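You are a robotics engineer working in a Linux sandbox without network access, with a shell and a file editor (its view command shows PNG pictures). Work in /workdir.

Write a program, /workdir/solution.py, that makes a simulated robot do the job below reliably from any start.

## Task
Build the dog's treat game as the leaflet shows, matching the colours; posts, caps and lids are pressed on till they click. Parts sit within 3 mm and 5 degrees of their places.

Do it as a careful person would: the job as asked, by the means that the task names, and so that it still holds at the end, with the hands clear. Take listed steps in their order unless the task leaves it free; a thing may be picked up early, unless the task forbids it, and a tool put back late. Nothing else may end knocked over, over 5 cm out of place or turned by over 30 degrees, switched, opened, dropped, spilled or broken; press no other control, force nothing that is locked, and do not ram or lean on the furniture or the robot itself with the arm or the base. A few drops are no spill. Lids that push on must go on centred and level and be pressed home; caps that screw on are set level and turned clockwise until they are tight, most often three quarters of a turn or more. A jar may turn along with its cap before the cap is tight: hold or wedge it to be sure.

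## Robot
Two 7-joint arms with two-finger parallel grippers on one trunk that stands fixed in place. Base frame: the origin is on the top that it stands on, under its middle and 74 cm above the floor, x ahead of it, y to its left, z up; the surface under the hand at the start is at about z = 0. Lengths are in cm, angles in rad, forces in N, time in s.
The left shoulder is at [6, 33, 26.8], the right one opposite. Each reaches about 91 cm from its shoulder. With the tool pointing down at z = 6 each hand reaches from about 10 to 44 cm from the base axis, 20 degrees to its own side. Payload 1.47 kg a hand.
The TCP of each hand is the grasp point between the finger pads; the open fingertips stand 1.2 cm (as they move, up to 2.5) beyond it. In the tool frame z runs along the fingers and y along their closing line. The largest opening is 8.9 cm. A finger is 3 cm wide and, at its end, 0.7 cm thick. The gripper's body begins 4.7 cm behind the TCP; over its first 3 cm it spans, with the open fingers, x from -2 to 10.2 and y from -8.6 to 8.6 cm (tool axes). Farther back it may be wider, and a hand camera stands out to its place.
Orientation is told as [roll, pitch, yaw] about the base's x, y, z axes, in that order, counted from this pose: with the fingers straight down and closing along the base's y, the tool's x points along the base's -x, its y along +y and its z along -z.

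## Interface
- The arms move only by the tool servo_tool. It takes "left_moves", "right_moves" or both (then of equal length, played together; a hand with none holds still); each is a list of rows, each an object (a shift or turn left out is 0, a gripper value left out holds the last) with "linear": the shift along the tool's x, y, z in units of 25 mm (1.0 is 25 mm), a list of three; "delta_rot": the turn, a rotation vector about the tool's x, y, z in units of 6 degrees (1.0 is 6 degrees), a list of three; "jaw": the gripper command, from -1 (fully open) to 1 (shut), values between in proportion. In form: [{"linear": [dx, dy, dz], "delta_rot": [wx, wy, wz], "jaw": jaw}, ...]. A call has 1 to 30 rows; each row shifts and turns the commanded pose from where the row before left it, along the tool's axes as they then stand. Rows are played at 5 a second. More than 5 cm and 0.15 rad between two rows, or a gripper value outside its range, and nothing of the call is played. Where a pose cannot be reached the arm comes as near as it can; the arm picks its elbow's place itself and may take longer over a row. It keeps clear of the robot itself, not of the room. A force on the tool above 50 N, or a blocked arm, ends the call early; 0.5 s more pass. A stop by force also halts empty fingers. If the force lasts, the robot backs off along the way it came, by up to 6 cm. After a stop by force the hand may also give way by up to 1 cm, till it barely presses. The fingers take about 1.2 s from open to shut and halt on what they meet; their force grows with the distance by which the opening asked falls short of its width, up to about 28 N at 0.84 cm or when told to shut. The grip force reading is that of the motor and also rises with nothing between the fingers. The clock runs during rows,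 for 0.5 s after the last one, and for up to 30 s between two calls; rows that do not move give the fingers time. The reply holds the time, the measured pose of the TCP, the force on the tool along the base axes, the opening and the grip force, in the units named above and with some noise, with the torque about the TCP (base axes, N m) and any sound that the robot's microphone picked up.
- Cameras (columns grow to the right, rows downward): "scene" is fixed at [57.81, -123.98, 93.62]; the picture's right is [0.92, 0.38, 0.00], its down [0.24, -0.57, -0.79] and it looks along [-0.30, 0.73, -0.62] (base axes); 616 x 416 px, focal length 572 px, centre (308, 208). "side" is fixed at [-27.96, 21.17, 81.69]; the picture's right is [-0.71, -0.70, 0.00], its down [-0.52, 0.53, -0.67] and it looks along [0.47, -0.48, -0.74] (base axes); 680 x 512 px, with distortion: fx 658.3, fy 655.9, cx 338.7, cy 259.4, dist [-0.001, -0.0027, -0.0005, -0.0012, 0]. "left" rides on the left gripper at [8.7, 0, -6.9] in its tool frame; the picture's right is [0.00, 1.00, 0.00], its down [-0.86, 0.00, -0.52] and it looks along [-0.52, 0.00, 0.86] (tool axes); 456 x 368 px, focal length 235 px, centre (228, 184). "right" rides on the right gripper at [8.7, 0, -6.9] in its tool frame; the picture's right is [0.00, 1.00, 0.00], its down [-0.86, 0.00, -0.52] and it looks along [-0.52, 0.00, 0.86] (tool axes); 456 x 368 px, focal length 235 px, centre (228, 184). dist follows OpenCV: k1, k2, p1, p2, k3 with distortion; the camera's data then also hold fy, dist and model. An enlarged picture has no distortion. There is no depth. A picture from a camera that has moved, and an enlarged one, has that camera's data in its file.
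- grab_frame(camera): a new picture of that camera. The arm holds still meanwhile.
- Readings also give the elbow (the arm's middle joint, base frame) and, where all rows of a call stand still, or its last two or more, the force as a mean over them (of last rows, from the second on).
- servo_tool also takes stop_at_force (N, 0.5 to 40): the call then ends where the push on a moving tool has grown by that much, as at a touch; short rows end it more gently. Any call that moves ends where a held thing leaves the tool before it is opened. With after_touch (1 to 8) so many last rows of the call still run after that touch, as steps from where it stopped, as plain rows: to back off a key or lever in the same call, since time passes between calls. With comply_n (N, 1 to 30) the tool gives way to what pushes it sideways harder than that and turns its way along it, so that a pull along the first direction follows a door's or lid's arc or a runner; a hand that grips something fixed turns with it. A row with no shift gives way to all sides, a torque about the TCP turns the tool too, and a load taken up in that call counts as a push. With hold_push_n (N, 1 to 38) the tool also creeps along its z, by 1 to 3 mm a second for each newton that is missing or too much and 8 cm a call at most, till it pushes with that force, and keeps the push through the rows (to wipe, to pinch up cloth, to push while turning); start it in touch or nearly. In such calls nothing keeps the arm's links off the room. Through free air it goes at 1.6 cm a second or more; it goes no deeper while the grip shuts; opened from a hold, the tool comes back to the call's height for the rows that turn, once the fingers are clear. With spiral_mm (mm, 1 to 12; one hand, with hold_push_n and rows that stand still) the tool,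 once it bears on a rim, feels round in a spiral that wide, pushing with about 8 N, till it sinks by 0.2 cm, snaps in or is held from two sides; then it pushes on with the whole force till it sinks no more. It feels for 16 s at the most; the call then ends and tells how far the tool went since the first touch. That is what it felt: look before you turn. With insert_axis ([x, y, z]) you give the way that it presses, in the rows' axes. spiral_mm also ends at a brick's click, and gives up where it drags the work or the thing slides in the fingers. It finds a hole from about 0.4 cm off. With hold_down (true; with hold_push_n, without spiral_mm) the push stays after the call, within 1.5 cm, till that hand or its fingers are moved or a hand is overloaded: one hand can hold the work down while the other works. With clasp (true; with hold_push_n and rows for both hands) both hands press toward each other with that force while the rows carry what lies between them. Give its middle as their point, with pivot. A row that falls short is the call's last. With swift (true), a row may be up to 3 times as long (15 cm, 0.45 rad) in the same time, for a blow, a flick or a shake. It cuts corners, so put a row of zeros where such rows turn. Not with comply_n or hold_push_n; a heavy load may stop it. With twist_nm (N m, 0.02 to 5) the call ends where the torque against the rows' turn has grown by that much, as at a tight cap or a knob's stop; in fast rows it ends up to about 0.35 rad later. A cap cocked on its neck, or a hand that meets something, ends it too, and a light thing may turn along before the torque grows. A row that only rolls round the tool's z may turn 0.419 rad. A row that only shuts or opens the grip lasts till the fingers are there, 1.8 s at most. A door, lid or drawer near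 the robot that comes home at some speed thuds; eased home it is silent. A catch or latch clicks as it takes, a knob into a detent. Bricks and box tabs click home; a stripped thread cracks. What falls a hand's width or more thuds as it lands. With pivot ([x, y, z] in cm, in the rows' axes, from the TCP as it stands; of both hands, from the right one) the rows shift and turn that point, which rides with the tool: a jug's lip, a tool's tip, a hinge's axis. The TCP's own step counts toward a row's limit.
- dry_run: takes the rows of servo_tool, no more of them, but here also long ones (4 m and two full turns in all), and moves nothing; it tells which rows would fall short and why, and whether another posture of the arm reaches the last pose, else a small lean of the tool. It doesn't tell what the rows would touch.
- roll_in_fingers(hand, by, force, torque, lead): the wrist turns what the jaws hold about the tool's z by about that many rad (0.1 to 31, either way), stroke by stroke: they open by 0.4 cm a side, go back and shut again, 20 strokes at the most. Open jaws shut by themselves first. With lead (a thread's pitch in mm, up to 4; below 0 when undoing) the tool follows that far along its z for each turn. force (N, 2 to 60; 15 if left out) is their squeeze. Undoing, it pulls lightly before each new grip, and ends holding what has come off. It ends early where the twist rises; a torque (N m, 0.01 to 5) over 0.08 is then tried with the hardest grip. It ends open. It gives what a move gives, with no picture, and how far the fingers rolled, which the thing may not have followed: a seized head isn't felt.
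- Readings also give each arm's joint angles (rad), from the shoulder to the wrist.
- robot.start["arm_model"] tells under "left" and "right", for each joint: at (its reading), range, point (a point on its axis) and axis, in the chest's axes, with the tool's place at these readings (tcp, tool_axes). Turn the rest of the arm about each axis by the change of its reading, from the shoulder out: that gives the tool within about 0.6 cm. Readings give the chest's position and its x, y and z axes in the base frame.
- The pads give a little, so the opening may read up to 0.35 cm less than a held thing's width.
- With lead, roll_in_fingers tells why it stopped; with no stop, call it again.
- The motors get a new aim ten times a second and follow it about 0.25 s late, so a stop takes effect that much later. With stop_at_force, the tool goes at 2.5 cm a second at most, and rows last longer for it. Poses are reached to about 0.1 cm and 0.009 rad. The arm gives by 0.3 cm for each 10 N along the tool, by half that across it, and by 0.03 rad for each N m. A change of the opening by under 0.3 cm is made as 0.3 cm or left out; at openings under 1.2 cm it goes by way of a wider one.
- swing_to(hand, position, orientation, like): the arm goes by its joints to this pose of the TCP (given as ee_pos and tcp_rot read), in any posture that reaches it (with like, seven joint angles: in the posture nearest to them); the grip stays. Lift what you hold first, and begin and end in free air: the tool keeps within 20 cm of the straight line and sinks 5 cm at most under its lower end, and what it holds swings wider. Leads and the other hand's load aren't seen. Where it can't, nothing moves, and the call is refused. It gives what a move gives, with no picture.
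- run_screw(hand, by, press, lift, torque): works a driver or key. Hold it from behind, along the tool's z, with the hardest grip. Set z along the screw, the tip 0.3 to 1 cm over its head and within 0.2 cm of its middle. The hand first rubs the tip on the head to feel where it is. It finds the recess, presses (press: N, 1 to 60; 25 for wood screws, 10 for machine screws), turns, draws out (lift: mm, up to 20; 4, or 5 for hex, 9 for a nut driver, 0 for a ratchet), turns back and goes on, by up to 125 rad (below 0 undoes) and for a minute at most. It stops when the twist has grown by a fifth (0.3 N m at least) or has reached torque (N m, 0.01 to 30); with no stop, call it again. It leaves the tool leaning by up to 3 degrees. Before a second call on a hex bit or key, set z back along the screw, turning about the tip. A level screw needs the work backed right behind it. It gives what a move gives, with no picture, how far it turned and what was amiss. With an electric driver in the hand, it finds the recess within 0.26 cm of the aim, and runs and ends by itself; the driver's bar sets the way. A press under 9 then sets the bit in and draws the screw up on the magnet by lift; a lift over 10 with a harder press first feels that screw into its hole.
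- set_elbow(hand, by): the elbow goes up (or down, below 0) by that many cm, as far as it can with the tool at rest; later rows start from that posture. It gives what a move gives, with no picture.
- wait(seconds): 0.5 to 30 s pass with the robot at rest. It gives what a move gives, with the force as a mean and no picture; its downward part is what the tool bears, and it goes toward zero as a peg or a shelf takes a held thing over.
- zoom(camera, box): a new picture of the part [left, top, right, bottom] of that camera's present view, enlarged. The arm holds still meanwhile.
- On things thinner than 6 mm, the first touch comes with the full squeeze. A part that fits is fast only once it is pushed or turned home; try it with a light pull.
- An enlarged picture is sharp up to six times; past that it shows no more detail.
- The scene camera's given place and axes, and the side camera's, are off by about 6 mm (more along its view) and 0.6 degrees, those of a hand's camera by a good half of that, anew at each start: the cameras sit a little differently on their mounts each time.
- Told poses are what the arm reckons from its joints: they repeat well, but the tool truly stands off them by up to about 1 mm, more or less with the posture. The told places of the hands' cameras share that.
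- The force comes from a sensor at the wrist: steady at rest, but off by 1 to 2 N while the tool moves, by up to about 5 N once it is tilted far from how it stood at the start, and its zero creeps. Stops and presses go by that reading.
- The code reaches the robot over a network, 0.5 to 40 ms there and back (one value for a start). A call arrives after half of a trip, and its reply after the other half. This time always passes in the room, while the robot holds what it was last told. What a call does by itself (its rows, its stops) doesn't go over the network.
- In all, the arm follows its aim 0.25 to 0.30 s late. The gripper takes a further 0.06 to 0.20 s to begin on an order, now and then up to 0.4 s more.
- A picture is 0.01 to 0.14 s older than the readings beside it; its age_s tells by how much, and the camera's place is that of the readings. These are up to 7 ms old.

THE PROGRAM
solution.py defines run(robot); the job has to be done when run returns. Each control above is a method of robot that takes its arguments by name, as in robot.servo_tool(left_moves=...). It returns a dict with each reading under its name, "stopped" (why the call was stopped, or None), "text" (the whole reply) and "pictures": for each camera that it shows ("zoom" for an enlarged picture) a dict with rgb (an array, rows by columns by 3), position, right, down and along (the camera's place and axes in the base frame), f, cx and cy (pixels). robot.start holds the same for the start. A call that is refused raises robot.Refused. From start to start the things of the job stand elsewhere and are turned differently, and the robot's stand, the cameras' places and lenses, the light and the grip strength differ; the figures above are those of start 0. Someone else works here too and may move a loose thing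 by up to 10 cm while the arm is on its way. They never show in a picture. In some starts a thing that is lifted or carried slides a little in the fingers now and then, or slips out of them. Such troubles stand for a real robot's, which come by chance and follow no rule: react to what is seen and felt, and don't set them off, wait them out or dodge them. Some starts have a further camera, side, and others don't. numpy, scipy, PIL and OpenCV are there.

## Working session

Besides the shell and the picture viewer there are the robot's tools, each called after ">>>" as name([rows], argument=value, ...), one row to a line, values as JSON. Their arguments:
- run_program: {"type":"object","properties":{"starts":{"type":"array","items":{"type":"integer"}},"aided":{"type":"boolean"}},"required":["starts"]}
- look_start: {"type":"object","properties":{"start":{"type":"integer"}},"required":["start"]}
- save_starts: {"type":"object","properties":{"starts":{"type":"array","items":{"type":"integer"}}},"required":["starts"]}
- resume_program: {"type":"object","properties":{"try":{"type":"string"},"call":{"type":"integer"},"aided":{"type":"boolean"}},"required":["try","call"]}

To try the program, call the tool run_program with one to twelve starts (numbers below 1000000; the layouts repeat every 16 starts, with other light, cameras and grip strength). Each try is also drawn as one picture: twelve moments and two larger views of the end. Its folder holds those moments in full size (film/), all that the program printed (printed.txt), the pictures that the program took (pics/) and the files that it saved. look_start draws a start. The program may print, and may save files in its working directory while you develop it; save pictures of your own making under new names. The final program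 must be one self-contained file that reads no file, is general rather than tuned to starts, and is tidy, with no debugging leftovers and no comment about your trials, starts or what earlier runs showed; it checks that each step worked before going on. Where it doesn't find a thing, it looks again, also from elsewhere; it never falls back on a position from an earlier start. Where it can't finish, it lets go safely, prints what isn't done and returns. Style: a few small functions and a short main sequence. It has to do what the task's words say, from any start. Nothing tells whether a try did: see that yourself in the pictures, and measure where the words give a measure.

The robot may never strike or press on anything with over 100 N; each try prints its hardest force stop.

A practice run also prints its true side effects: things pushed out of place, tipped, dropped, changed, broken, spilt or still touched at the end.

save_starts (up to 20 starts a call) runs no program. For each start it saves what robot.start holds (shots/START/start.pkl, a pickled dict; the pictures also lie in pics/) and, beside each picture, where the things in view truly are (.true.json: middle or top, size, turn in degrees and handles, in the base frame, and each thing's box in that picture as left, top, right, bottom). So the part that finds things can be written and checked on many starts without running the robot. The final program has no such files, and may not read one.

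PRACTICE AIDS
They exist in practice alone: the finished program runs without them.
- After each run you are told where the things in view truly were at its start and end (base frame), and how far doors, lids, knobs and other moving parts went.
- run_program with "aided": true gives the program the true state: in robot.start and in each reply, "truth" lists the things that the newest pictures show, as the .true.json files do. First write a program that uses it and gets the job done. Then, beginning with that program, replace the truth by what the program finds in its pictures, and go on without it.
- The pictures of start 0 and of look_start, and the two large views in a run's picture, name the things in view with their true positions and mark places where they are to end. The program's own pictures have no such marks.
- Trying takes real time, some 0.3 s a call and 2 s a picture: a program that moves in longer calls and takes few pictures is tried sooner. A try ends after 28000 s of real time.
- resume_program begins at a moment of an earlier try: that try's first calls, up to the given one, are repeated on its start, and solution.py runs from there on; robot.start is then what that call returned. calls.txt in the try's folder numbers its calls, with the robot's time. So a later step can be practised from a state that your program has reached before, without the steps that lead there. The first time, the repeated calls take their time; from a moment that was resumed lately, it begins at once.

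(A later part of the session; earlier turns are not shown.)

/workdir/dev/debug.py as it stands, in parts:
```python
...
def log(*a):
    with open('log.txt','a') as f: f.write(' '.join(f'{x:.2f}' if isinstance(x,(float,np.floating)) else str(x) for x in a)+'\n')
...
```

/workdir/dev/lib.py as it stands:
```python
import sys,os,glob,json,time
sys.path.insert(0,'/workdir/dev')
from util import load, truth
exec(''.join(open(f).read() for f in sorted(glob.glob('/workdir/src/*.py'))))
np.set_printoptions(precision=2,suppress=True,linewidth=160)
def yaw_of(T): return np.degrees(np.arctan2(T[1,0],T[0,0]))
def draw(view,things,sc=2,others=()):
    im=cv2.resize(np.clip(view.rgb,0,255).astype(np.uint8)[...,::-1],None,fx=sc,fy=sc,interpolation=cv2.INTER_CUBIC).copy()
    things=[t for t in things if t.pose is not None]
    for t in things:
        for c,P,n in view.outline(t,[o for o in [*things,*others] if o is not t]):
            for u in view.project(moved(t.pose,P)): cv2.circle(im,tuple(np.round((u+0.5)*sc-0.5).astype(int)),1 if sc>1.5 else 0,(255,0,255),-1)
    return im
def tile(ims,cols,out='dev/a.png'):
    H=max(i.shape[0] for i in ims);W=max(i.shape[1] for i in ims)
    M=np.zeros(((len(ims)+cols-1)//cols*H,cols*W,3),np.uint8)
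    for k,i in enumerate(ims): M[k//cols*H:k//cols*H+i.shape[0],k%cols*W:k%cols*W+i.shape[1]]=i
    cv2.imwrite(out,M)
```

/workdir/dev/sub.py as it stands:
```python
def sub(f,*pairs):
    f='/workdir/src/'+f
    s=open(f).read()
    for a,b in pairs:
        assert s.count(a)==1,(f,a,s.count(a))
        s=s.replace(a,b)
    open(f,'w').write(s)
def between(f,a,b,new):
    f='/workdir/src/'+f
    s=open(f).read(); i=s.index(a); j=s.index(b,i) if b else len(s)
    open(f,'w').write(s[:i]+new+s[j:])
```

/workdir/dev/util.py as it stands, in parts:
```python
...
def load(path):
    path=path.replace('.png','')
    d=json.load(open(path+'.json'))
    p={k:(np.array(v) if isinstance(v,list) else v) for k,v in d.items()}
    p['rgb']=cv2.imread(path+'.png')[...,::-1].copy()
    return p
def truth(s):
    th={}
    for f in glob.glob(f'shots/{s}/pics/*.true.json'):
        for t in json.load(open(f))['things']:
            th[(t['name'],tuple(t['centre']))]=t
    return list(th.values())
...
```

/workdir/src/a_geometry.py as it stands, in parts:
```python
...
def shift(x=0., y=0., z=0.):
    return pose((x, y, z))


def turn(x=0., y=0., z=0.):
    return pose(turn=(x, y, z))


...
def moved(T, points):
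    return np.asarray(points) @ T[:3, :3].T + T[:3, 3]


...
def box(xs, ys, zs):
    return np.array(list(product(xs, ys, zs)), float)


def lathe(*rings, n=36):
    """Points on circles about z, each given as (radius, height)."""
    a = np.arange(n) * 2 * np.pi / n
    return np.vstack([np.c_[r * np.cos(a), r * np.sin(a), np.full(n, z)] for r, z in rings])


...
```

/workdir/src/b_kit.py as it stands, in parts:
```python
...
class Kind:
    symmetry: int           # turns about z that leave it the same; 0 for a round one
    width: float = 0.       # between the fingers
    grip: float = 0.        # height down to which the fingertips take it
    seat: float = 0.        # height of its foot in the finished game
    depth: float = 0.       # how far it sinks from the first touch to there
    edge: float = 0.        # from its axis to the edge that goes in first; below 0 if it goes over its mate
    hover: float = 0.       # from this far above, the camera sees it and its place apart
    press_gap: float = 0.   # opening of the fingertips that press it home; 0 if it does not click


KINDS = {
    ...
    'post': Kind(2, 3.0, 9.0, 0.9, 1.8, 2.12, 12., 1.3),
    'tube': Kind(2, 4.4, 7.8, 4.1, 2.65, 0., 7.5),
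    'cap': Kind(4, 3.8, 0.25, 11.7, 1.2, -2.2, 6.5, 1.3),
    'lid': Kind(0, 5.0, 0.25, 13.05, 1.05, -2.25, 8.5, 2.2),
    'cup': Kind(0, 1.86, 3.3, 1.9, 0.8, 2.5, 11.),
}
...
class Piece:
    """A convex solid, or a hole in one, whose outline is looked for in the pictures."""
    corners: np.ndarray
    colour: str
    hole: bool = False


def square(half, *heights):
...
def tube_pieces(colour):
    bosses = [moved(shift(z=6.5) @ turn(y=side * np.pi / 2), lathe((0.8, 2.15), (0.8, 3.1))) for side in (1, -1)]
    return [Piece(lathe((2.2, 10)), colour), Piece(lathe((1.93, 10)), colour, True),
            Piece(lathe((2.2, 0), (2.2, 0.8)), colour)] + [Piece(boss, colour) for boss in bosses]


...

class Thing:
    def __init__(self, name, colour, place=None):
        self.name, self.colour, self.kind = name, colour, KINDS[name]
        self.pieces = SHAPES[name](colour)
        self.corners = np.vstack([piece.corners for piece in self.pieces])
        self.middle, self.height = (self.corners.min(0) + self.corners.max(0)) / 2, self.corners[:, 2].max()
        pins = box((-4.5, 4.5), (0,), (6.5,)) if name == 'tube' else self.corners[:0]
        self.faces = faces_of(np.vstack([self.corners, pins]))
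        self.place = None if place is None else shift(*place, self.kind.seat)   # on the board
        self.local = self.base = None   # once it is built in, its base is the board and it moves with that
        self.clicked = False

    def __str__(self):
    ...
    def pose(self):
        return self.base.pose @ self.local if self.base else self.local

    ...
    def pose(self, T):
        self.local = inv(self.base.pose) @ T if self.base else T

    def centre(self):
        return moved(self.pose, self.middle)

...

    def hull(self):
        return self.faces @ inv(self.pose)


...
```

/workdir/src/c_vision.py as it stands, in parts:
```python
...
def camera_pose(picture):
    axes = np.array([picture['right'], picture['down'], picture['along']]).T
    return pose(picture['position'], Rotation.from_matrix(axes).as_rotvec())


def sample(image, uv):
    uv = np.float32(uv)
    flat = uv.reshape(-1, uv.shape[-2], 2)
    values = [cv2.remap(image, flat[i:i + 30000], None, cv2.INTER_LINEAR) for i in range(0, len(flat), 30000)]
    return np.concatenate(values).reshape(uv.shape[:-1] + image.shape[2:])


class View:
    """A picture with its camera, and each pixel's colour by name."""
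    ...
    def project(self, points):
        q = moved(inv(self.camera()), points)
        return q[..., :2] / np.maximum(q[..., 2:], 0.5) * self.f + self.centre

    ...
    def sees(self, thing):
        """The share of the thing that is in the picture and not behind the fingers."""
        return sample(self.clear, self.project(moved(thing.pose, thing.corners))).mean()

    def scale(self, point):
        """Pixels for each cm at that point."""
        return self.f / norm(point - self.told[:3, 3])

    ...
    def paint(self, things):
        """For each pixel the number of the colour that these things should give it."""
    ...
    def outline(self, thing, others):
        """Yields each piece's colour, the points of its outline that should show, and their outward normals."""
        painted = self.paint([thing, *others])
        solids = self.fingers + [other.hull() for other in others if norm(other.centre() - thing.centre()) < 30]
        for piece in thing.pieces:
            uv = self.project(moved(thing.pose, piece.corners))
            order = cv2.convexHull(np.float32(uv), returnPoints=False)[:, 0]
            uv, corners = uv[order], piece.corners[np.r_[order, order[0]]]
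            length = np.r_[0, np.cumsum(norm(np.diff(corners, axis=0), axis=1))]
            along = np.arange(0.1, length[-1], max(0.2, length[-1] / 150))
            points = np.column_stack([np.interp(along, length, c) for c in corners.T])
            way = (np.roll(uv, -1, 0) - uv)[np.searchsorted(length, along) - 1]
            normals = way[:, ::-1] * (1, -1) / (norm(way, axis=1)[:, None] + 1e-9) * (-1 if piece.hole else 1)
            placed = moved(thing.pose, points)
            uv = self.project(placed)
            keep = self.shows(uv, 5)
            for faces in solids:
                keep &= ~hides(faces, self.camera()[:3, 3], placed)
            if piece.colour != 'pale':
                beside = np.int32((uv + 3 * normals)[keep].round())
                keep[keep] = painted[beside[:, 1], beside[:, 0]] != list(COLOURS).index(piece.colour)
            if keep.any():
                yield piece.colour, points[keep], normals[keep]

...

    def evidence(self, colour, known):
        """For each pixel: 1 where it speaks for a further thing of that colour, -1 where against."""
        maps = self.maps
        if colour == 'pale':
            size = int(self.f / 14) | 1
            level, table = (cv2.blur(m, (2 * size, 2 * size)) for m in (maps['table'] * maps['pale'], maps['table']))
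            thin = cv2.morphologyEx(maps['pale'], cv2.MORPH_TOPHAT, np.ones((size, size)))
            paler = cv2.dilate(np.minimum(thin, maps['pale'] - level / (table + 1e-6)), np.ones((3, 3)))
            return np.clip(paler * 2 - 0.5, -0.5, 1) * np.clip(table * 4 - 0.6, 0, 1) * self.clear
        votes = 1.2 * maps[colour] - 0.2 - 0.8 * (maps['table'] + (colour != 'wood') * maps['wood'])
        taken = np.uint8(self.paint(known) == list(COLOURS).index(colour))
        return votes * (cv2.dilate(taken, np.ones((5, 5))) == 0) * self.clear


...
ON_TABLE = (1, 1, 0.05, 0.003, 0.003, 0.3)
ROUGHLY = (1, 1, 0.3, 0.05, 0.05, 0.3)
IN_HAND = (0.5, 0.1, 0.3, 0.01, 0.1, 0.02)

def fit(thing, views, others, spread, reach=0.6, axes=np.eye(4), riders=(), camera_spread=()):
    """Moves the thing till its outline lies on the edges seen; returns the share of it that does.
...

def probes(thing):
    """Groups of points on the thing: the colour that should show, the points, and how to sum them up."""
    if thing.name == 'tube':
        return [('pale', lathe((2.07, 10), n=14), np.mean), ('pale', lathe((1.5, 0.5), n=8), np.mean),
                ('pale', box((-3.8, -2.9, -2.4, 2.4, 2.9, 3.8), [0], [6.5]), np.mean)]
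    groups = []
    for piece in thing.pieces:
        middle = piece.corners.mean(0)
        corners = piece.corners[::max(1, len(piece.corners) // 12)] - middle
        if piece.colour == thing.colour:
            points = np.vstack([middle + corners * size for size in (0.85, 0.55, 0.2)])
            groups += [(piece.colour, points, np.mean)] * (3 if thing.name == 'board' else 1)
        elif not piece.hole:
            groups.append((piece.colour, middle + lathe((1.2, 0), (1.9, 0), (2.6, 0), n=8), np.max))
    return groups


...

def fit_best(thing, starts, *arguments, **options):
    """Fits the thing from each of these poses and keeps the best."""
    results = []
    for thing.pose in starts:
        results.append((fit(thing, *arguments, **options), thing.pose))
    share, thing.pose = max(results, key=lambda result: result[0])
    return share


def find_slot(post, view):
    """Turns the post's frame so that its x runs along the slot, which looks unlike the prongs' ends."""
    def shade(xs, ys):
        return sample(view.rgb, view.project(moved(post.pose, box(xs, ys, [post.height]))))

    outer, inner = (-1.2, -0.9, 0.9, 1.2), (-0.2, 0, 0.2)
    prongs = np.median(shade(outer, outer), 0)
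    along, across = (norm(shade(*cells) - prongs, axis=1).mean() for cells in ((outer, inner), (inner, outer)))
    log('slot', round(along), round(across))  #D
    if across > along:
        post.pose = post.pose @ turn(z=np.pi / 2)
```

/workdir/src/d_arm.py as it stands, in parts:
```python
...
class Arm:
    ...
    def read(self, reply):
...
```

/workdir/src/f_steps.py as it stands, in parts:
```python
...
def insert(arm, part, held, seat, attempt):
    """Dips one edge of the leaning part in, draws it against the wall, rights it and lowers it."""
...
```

View /workdir/dev/a.png

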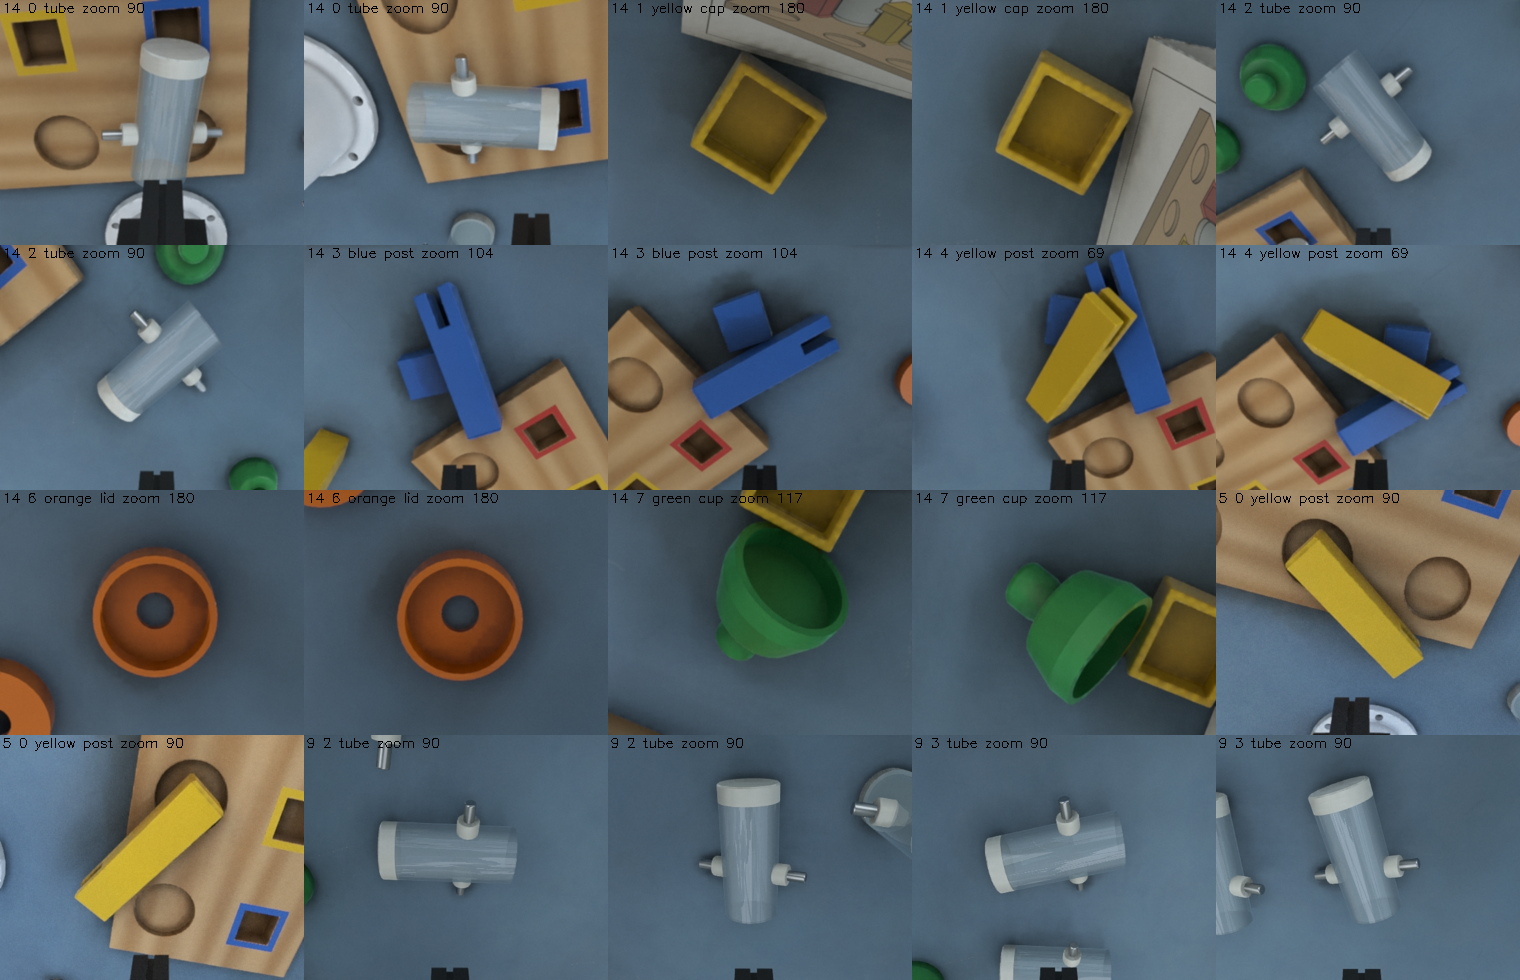

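```bash
cd /workdir && python3 - <<'E'
import re,glob,collections,numpy as np
S=collections.defaultdict(list); off=collections.defaultdict(list)
for f in glob.glob('runs/01[24]_start*/log.txt'):
    L=open(f).read().splitlines(); stage=None
    for i,l in enumerate(L):
        m=re.match(r'fit#\d+ t=\S+ (?:\w+ )?(post|tube|cap|lid|cup|board) (\S+) ',l)
        if m:
            n=l.count('[')
            k=(m[1],{1:'aim',5:'hand',3:'seat/mate'}.get(n,n))
            if float(m[2])>0: S[k].append(float(m[2]))
            if n==3 and (i+1==len(L) or L[i+1].startswith('====')):
                v=[np.array(x.split(),float) for x in re.findall(r'\[([^]]*)\]',l)]
                off[m[1]].append((float(m[2]),np.linalg.norm(v[1]),np.linalg.norm(v[2][:2])))
        m=re.match(r'find (?:\w+ )?(post|tube|cap|lid|cup) (\S+) (\S+)',l)
        if m: S[(m[1],'find')].append(float(m[3])); S[(m[1],'score')].append(float(m[2]))
for k in sorted(S,key=str): print(k,len(S[k]),np.percentile(S[k],[0,5,25,50,100]).round(2))
for k in off: a=np.array(off[k]); print(k,len(a),'share min',a[:,0].min(),'off max',a[:,1].max().round(2),'tilt max',a[:,2].max().round(1))
E
cat runs/014_start3/moves.txt | cut -c1-200 | tail -12; head -c 1500 runs/014_start3/printed.txt | tail -c 300
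```

```text
('board', 'aim') 206 [0.72 0.82 0.88 0.92 0.99]
('cap', 'aim') 24 [0.98 0.98 1.   1.   1.  ]
('cap', 'find') 157 [0.   0.81 0.93 0.99 1.  ]
('cap', 'hand') 20 [0.65 0.66 0.76 0.9  1.  ]
('cap', 'score') 157 [0.   0.54 0.62 0.62 0.89]
('cap', 'seat/mate') 20 [0.97 0.97 0.97 0.98 1.  ]
('cup', 'aim') 18 [0.94 0.97 0.99 1.   1.  ]
('cup', 'find') 101 [0.   0.9  0.96 0.97 1.  ]
('cup', 'hand') 11 [0.92 0.92 0.92 0.95 0.99]
('cup', 'score') 101 [0.   0.56 0.62 0.62 0.87]
('cup', 'seat/mate') 10 [0.81 0.84 0.9  0.92 1.  ]
('lid', 'aim') 11 [0.97 0.97 0.98 1.   1.  ]
('lid', 'find') 93 [0.   0.84 0.92 0.96 1.  ]
('lid', 'hand') 10 [0.68 0.73 0.82 0.84 0.89]
('lid', 'score') 93 [0.01 0.47 0.52 0.58 0.87]
('lid', 'seat/mate') 10 [0.96 0.97 1.   1.   1.  ]
('post', 'aim') 46 [0.63 0.65 0.95 0.96 0.99]
('post', 'find') 102 [0.56 0.71 0.92 0.96 1.  ]
('post', 'hand') 33 [0.83 0.85 0.89 0.91 0.97]
('post', 'score') 102 [0.46 0.58 0.62 0.62 0.87]
('post', 'seat/mate') 53 [0.75 0.85 0.88 0.9  0.93]
('tube', 'aim') 19 [0.63 0.66 0.68 0.7  0.77]
('tube', 'find') 59 [0.   0.   0.58 0.71 0.85]
('tube', 'hand') 19 [0.64 0.72 0.74 0.77 0.82]
('tube', 'score') 59 [0.16 0.17 0.38 0.45 0.74]
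('tube', 'seat/mate') 28 [0.62 0.67 0.74 0.76 0.85]
post 33 share min 0.75 off max 0.49 tilt max 3.8
tube 18 share min 0.74 off max 0.47 tilt max 1.9
cap 20 share min 0.97 off max 0.54 tilt max 2.5
lid 10 share min 0.96 off max 0.29 tilt max 4.7
cup 10 share min 0.81 off max 0.4 tilt max 1.4
t=4.1 right p=[37.44, -11.47, 34.0] F=[0.2, 0.1, 0.0] gap=8.88 q=[0.979, -0.351, -0.311, 2.053, -0.106, 1.424, -2.442] el=[4.31, -38.29, 56.0]  []
t=6.5 right p=[37.45, -11.46, 33.99] F=[0.2, -0.2, 0.0] gap=0.0 q=[0.979, -0.349, -0.312, 2.053, -0.105, 1.422, -2.442] el=[4.41, -38.3, 55.97]  []
t=13.0 left p=[39.78, 31.06, 44.61] F=[0.1, 0.1, -0.1] gap=0.0 q=[0.593, -0.826, -0.284, 2.201, -0.342, 1.312, -0.127] el=[-8.19, 44.29, 50.41]  []
t=14.8 left p=[38.98, 33.02, 44.96] F=[-0.1, 0.1, -0.1] gap=0.0 q=[0.408, -0.902, -0.206, 2.29, -0.3, 1.218, 0.267] el=[-11.79, 41.92, 49.0]  []
t=15.7 left p=[39.02, 32.97, 44.98] F=[0.1, 0.0, -0.2] gap=0.0 q=[0.246, -0.88, -0.126, 2.293, -0.182, 1.19, 0.161] el=[-12.5, 38.31, 49.51]  []
t=16.9 left p=[39.01, 32.97, 45.01] F=[0.1, 0.0, -0.1] gap=0.0 q=[0.248, -0.881, -0.127, 2.293, -0.182, 1.19, 0.162] el=[-12.49, 38.41, 49.49]  []
t=23.5 right p=[39.64, -29.82, 44.62] F=[-0.8, 0.2, 0.3] gap=0.0 q=[0.234, -0.782, -0.077, 2.218, -0.089, 1.251, -0.314] el=[-10.4, -37.31, 51.29]  []
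t=25.3 right p=[39.02, -33.05, 45.07] F=[-0.9, 0.4, 0.5] gap=0.0 q=[0.063, -0.866, -0.035, 2.29, -0.045, 1.182, 0.045] el=[-12.88, -34.4, 49.82]  []
t=26.1 right p=[39.03, -33.05, 45.07] F=[-0.8, 0.4, 0.2] gap=0.0 q=[0.063, -0.866, -0.035, 2.29, -0.045, 1.182, 0.045] el=[-12.88, -34.4, 49.82]  []
t=27.2 right p=[39.03, -33.05, 45.07] F=[-0.9, 0.3, 0.4] gap=0.0 q=[0.063, -0.866, -0.035, 2.29, -0.045, 1.182, 0.045] el=[-12.88, -34.4, 49.82]  []
t=31.3 left p=[33.18, 40.0, 45.02] F=[-0.1, 0.3, -0.1] gap=0.0 q=[0.152, -0.583, -0.234, 1.897, -0.133, 1.817, 0.173] el=[-5.5, 36.0, 54.11]  []
t=36.5 right p=[13.32, -6.17, 35.82] F=[0.6, 0.9, 0.5] gap=0.0 q=[0.775, -1.152, 0.279, 2.58, 0.414, 1.274, -0.393] el=[-12.71, -49.2, 43.29] stopped in row 18 (right hand): the arm was blocked (forea
~~^^^^^^^^^^^^^^^^^^^^^^^^^^^^^^^^^^^^
  File "solution.py", line 511, in go
    raise Trouble(stopped or f'the {self.side} hand fell short of its aim')
<run_path>.Trouble: stopped in row 18 (right hand): the arm was blocked (forearm on something outside); the commanded pose is now the measured one
```

View /workdir/shots/3/pics/000_scene.png

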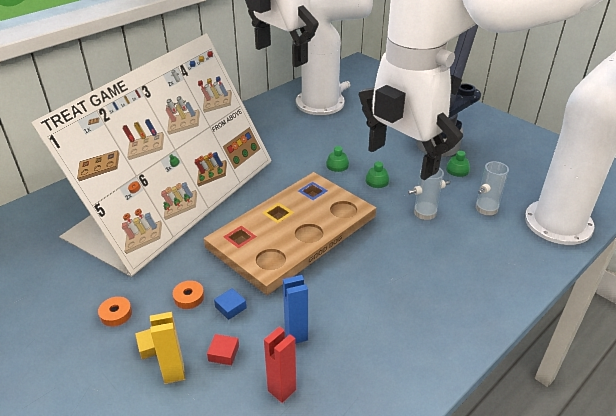

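```bash
cd /workdir && cp -r src src_v1 && ls runs/014_start0/pics | head -8; cat runs/014_start0/pics/$(ls runs/014_start0/pics | grep json | sed -n 9p) | tr -d ' \n' | cut -c1-500; echo
python3 - <<'E'
import sys; sys.path.insert(0,'dev')
from sub import *
sub('b_kit.py',
("""    press_gap: float = 0.   # opening of the fingertips that press it home; 0 if it does not click
""","""    press_gap: float = 0.   # opening of the fingertips that press it home; 0 if it does not click
    rests: tuple = (0, 90)  # tilts, in degrees, at which it can lie
"""),
("Kind(2, 4.4, 7.8, 4.1, 2.65, 0., 7.5),","Kind(2, 4.4, 7.8, 4.1, 2.65, 0., 7.5, rests=(0, 90, 180)),"),
("Kind(0, 1.86, 3.3, 1.9, 0.8, 2.5, 11.),","Kind(0, 1.86, 3.3, 1.9, 0.8, 2.5, 11., rests=(0, 115, 180)),"),
("""    hole: bool = False
""","""    hole: bool = False
    shows: tuple = (True, False)    # whether it shows on a standing thing (True), on a lying one (False)
"""),
("""    return [Piece(lathe((2.2, 10)), colour), Piece(lathe((1.93, 10)), colour, True),
            Piece(lathe((2.2, 0), (2.2, 0.8)), colour)] + [Piece(boss, colour) for boss in bosses]
""","""    return [Piece(lathe((2.2, 10)), colour, shows=(True,)), Piece(lathe((1.93, 10)), colour, True, shows=(True,)),
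            Piece(lathe((2.2, 0), (2.2, 10)), colour, shows=(False,)),
            Piece(lathe((2.2, 0), (2.2, 0.8)), colour)] + [Piece(boss, colour) for boss in bosses]
"""),
("""class Thing:
""","""def marks(name):
    \"\"\"What the outline does not tell: a face's normal, points on a hollow in it and points beside them.\"\"\"
    if name == 'post':
        cuts = [((0, 0, 1), box((-1.2, -0.9, 0.9, 1.2), [0], [12]))]
        cuts += [((x, 0, 0), box([1.5 * x], [0], (10.4, 10.8, 11.2, 11.6))) for x in (1, -1)]
        return [(normal, np.vstack([cut, cut]), np.vstack([cut + (0, 1, 0), cut - (0, 1, 0)])) for normal, cut in cuts]
    if name == 'cap':
        ring = np.vstack([moved(turn(z=i * np.pi / 2), box([1], (-0.6, 0, 0.6), [0])) for i in range(4)])
        return [((0, 0, -1), 1.3 * ring, 1.72 * ring)]
    return [((0, 0, -1), lathe((1.95, 0)), lathe((2.36, 0)))] if name == 'lid' else []


class Thing:
"""),
("""        self.clicked = False
""","""        self.clicked, self.lost, self.failed_grasps = False, True, []
"""),
("""    def hull(self):
""","""    def lowest(self):
        return moved(self.pose, self.corners)[:, 2].min()

    def rests(self):
        \"\"\"Poses in which it can lie on the table, with its middle over the origin.\"\"\"
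        poses = [turn(x=np.radians(tilt)) @ shift(*-self.middle) for tilt in self.kind.rests]
        return [shift(z=-moved(T, self.corners)[:, 2].min()) @ T for T in poses]

    def hull(self):
"""))
sub('c_vision.py',
("""        for piece in thing.pieces:
            uv = self.project(moved(thing.pose, piece.corners))
""","""        for piece in [piece for piece in thing.pieces if (abs(thing.pose[2, 2]) > 0.7) in piece.shows]:
            uv = self.project(moved(thing.pose, piece.corners))
"""),
("def evidence(self, colour, known):","def evidence(self, colour, known, around):"),
("""            size = int(self.f / 14) | 1
            level, table = (cv2.blur(m, (2 * size, 2 * size)) for m in (maps['table'] * maps['pale'], maps['table']))
            thin = cv2.morphologyEx(maps['pale'], cv2.MORPH_TOPHAT, np.ones((size, size)))
            paler = cv2.dilate(np.minimum(thin, maps['pale'] - level / (table + 1e-6)), np.ones((3, 3)))
            return np.clip(paler * 2 - 0.5, -0.5, 1) * np.clip(table * 4 - 0.6, 0, 1) * self.clear
""","""            size = int(6 * self.scale(around)) | 1
            ground = np.maximum(maps['table'], maps['wood'] * (self.paint(known) > 0))
            level, share = (cv2.blur(m, (2 * size, 2 * size)) for m in (ground * maps['pale'], ground))
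            small = cv2.morphologyEx(maps['pale'], cv2.MORPH_TOPHAT, np.ones((size, size)))
            paler = cv2.dilate(np.minimum(small, maps['pale'] - level / (share + 1e-6)), np.ones((3, 3)))
            plain = cv2.dilate(maps['table'] + maps['grey'], np.ones((3, 3)))
            return np.clip(paler * plain * 2 - 0.5, -0.5, 1) * np.clip(share * 4 - 1, 0, 1) * self.clear
"""),
("""IN_HAND = ""","""ANYHOW = (1.5, 1.5, 1.5, 0.3, 0.3, 0.3)
SEATED = (0.1, 0.1, 0.1, 0.015, 0.015, 0.03)
IN_HAND = """))
between('c_vision.py','def probes(thing):','def fit_best(','''def probes(thing, rest):
    """Groups of points on the thing: the colour that should show, the points, and how to sum them up."""
    if thing.name == 'tube':
        wall = lathe((2.07, 10), n=14) if abs(rest[2, 2]) > 0.7 else box((-1.4, 0, 1.4), [0], (2, 4, 6, 8, 9.4))
        pins = box((-3.8, -2.9, -2.4, 2.4, 2.9, 3.8), [0], [6.5])
        return [('pale', points, np.mean) for points in (wall, lathe((1.5, 0.5), n=8), pins)]
    groups = []
    for piece in thing.pieces:
        middle = piece.corners.mean(0)
        corners = piece.corners[::max(1, len(piece.corners) // 12)] - middle
        if piece.colour == thing.colour:
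            points = np.vstack([middle + corners * size for size in (0.85, 0.55, 0.2)])
            groups += [(piece.colour, points, np.mean)] * (3 if thing.name == 'board' else 1)
        elif not piece.hole:
            groups.append((piece.colour, middle + lathe((1.2, 0), (1.9, 0), (2.6, 0), n=8), np.max))
    return groups


def search(thing, views, others, around, radius, rest=np.eye(4), heights=(0,)):
    """The best score (1 at most) for the thing lying like rest at one of these heights, and its pose there."""
    groups = probes(thing, rest)
    votes = [{colour: view.evidence(colour, others, around) for colour in {group[0] for group in groups}}
             for view in views]
    line = np.arange(-radius, radius, 1.2 if thing.name == 'board' else 0.5)
    places = box(line + around[0], line + around[1], heights)
    for other in others:
        if other.name == thing.name == 'tube':
            places = places[norm((places - other.centre())[:, :2], axis=1) > 3.5]

    def scores(places, T, groups):
        total, weight = 0., 0.6
        for view, vote in zip(views, votes):
            for colour, points, sum_up in groups:
                uv = view.project(places[:, None] + moved(T, points))
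                total += sum_up(sample(vote[colour], uv), 1) / len(groups)
                weight += sample(view.clear, uv).mean(1) / len(groups)
        return total / weight

    colour, points, _ = groups[0]
    if thing.name != 'tube' or abs(rest[2, 2]) < 0.7:
        points = points.mean(0) + (points - points.mean(0))[::2] * 0.4
    places = places[np.argsort(-scores(places, rest, [(colour, points, np.mean)]))[:400 * len(heights)]]
    symmetry = thing.kind.symmetry if abs(rest[2, 2]) > 0.7 else 1
    turns = [turn(z=yaw) @ rest for yaw in np.arange(0, 2 * np.pi / symmetry, np.pi / 18)] if symmetry else [rest]
    table = np.array([scores(places, T, groups) for T in turns])
    i, j = np.unravel_index(np.argmax(table), table.shape)
    return table[i, j], pose(places[j]) @ turns[i]


''')
between('c_vision.py','def find_slot(',None,'''def orient(part, views):
    """Of the poses with the same outline, gives the part the one whose slot or hollow is seen where it should be."""
    def score(T):
        total = 0.
        for view, (normal, hollow, solid) in product(views, marks(part.name)):
            ray = view.told[:3, 3] - moved(T, hollow[0])
            uv = view.project(moved(T, [hollow, solid]))
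            a, b = np.log(sample(view.rgb, uv).max(2) + 10)
            total += (max(0, T[:3, :3] @ normal @ ray / norm(ray) - 0.1) * sample(view.clear, uv).mean()
                      * (min(np.median(abs(a - b)), 0.3) - 0.08))
        return total

    flip = shift(z=part.height) @ turn(x=np.pi)
    poses = [part.pose @ T for T in (np.eye(4), turn(z=np.pi / 2), flip, flip @ turn(z=np.pi / 2))]
    log('orient', part, np.array([score(T) for T in poses]))  #D
    part.pose = max(poses[:4 if part.name == 'post' else 3], key=lambda T: score(T) + 0.01 * (T is poses[0]))
''')
E
cat > dev/t6.py <<'E'
# tube search on single plain hand views of earlier runs
exec(open('/workdir/dev/lib.py').read())
def log(*a): pass
import re
class A:
    mount_error=np.eye(4)
CAM=np.eye(4); CAM[:3,:3]=np.array([[0,1,0],[-0.857,0,-0.515],[-0.515,0,0.857]]).T; CAM[:3,3]=8.7,0,-6.9
res=[]
for run in sorted(glob.glob('runs/01[24]_start*')):
    s=int(run.split('start')[1]); tr=truth(s)
    tubes=[t for t in tr if 'tube' in t['name']]
    lg=open(run+'/log.txt').read(); m=re.search(r'mount \[(.*?)\] \[(.*?)\]',lg)
    if not m: continue
    mount=pose(np.array(m[1].split(),float),np.radians(np.array(m[2].split(),float)))
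    tend=re.search(r'fit#\d+ t=(\S+) tube',lg); tend=float(tend[1]) if tend else float(re.findall(r't=([\d.]+)',lg)[-1])
    calls={int(l.split()[0]):float(l.split()[1]) for l in open(run+'/calls.txt') if l[0].isdigit()}
    mv=[(float(a),float(b)) for a,b in re.findall(r't=(\S+) right .*?gap=(\S+)',open(run+'/moves.txt').read())]
    for f in sorted(glob.glob(run+'/pics/*_right.png')):
        k=int(os.path.basename(f)[:3]); t=calls.get(k,0)
        if k==0 or t>tend+0.2: continue
        p=load(f); a=A(); a.mount_error=mount; a.pose=camera_pose(p)@inv(CAM); a.gap=[g for tt,g in mv if tt<=t+0.05][-1]
        v=View(p,a)
        def mk(q):
            o=Thing('tube','pale'); o.pose=pose([*q['centre'][:2],0],(0,0,np.radians(q['yaw']))); return o
        b=Thing('board','wood'); q=[t for t in tr if 'board' in t['name']][0]; b.pose=pose([*q['centre'][:2],0],(0,0,np.radians(q['yaw'])))
        T=[mk(q) for q in tubes]
        for i in (0,1):
            if v.sees(T[i])>0.95 and norm(T[i].centre()-v.told[:3,3])<60:
                o=Thing('tube','pale'); sc,o.pose=search(o,[v],[b,T[1-i]],T[i].centre(),13)
                sh=fit(o,[v],[b,T[1-i]],ON_TABLE); res.append((s,k,sc,sh,norm(o.centre()-T[i].centre()),norm(T[i].centre()-v.told[:3,3])))
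        o=Thing('tube','pale'); mid=moved(v.told,(0,0,v.told[2,3]))*(1,1,0)
        if k<60:
            sc,o.pose=search(o,[v],[b,*T],mid,35); sh=fit(o,[v],[b,*T],ON_TABLE); res.append((s,k,sc,sh,99,0))
r=np.array(res); g=r[r[:,4]<1]; w=r[(r[:,4]>=1)&(r[:,4]<99)]; n=r[r[:,4]==99]
print('good',len(g),np.percentile(g[:,2],[0,5,25,50]),np.percentile(g[:,3],[0,5,25,50])); print('wrong',w); print('none',len(n),np.percentile(n[:,2],[50,75,95,100]),np.percentile(n[:,3],[50,75,95,100]))
print(n[(n[:,2]>0.2)&(n[:,3]>0.3)]); print(g[(g[:,2]<0.25)|(g[:,3]<0.45)])
E
time python3 dev/t6.py
```

```text
000_left.json
000_left.png
000_right.json
000_right.png
000_scene.json
000_scene.png
000_side.json
000_side.png
{"position":[23.07,-56.18,45.87],"right":[-0.8049,-0.5935,-0.0063],"down":[-0.5915,0.8012,0.0906],"along":[-0.0487,0.0766,-0.9959],"f":234.7,"cx":228.0,"cy":184.0,"age_s":0.095}

good 47 [0.25 0.35 0.45 0.6 ] [0.55 0.56 0.65 0.73]
wrong [[  4.   460.     0.4    0.14   9.01  28.14]
 [  4.   492.     0.44   0.2    5.36  30.23]
 [ 10.    51.     0.35   0.18   6.23  48.29]
 [ 14.    51.     0.3    0.35  10.85  45.31]
 [ 14.   227.     0.32   0.18  11.13  49.68]
 [ 14.   237.    -0.01   0.3   12.24  48.7 ]
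 [  7.    51.     0.05   0.29   9.63  45.84]]
none 99 [0.31 0.37 0.42 0.49] [0.2  0.24 0.33 0.54]
[[ 1.   17.    0.42  0.31 99.    0.  ]
 [ 0.   17.    0.3   0.37 99.    0.  ]
 [ 2.   31.    0.32  0.4  99.    0.  ]
 [ 6.   17.    0.34  0.32 99.    0.  ]
 [ 6.   46.    0.21  0.35 99.    0.  ]
 [ 7.   24.    0.3   0.54 99.    0.  ]
 [ 8.   46.    0.28  0.33 99.    0.  ]
 [ 8.   56.    0.31  0.35 99.    0.  ]
 [ 9.   17.    0.42  0.31 99.    0.  ]]
[[ 0.   46.    0.25  0.72  0.39 51.85]]
real	1m27.426s
user	0m44.164s
sys	0m2.065s
```

```bash
cd /workdir && python3 - <<'E'
s=open('dev/t6.py').read()
s=s.replace("        p=load(f);","        if (s,k) not in [(4,460),(10,51),(14,51),(1,17),(7,24),(2,31),(0,46),(14,227)]: continue\n        p=load(f);")
s=s.replace("res.append((s,k,sc,sh,norm(o.centre()-T[i].centre()),norm(T[i].centre()-v.told[:3,3])))","show(v,o,[b,T[1-i]],f'{s} {k} {sc:.2f} {sh:.2f}') if norm(o.centre()-T[i].centre())>1 or sc<0.27 else 0")
s=s.replace("res.append((s,k,sc,sh,99,0))","show(v,o,[b,*T],f'none {s} {k} {sc:.2f} {sh:.2f}') if sh>0.3 and sc>0.2 else 0")
s=s.replace("res=[]","""ims=[]
def show(v,o,others,txt):
    im=draw(v,[o],1,others); e=v.evidence('pale',others,o.centre()); cv2.putText(im,txt,(2,14),0,0.5,(0,0,255),1)
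    ims.append(cv2.resize(np.vstack([im,cv2.cvtColor(np.uint8((e+0.5)*170),cv2.COLOR_GRAY2BGR)]),None,fx=0.8,fy=0.8))""")
s=s[:s.index('r=np.array(res)')]+'tile(ims[:8],4)\n'
exec(s)
E
```

```text
(no output)
```

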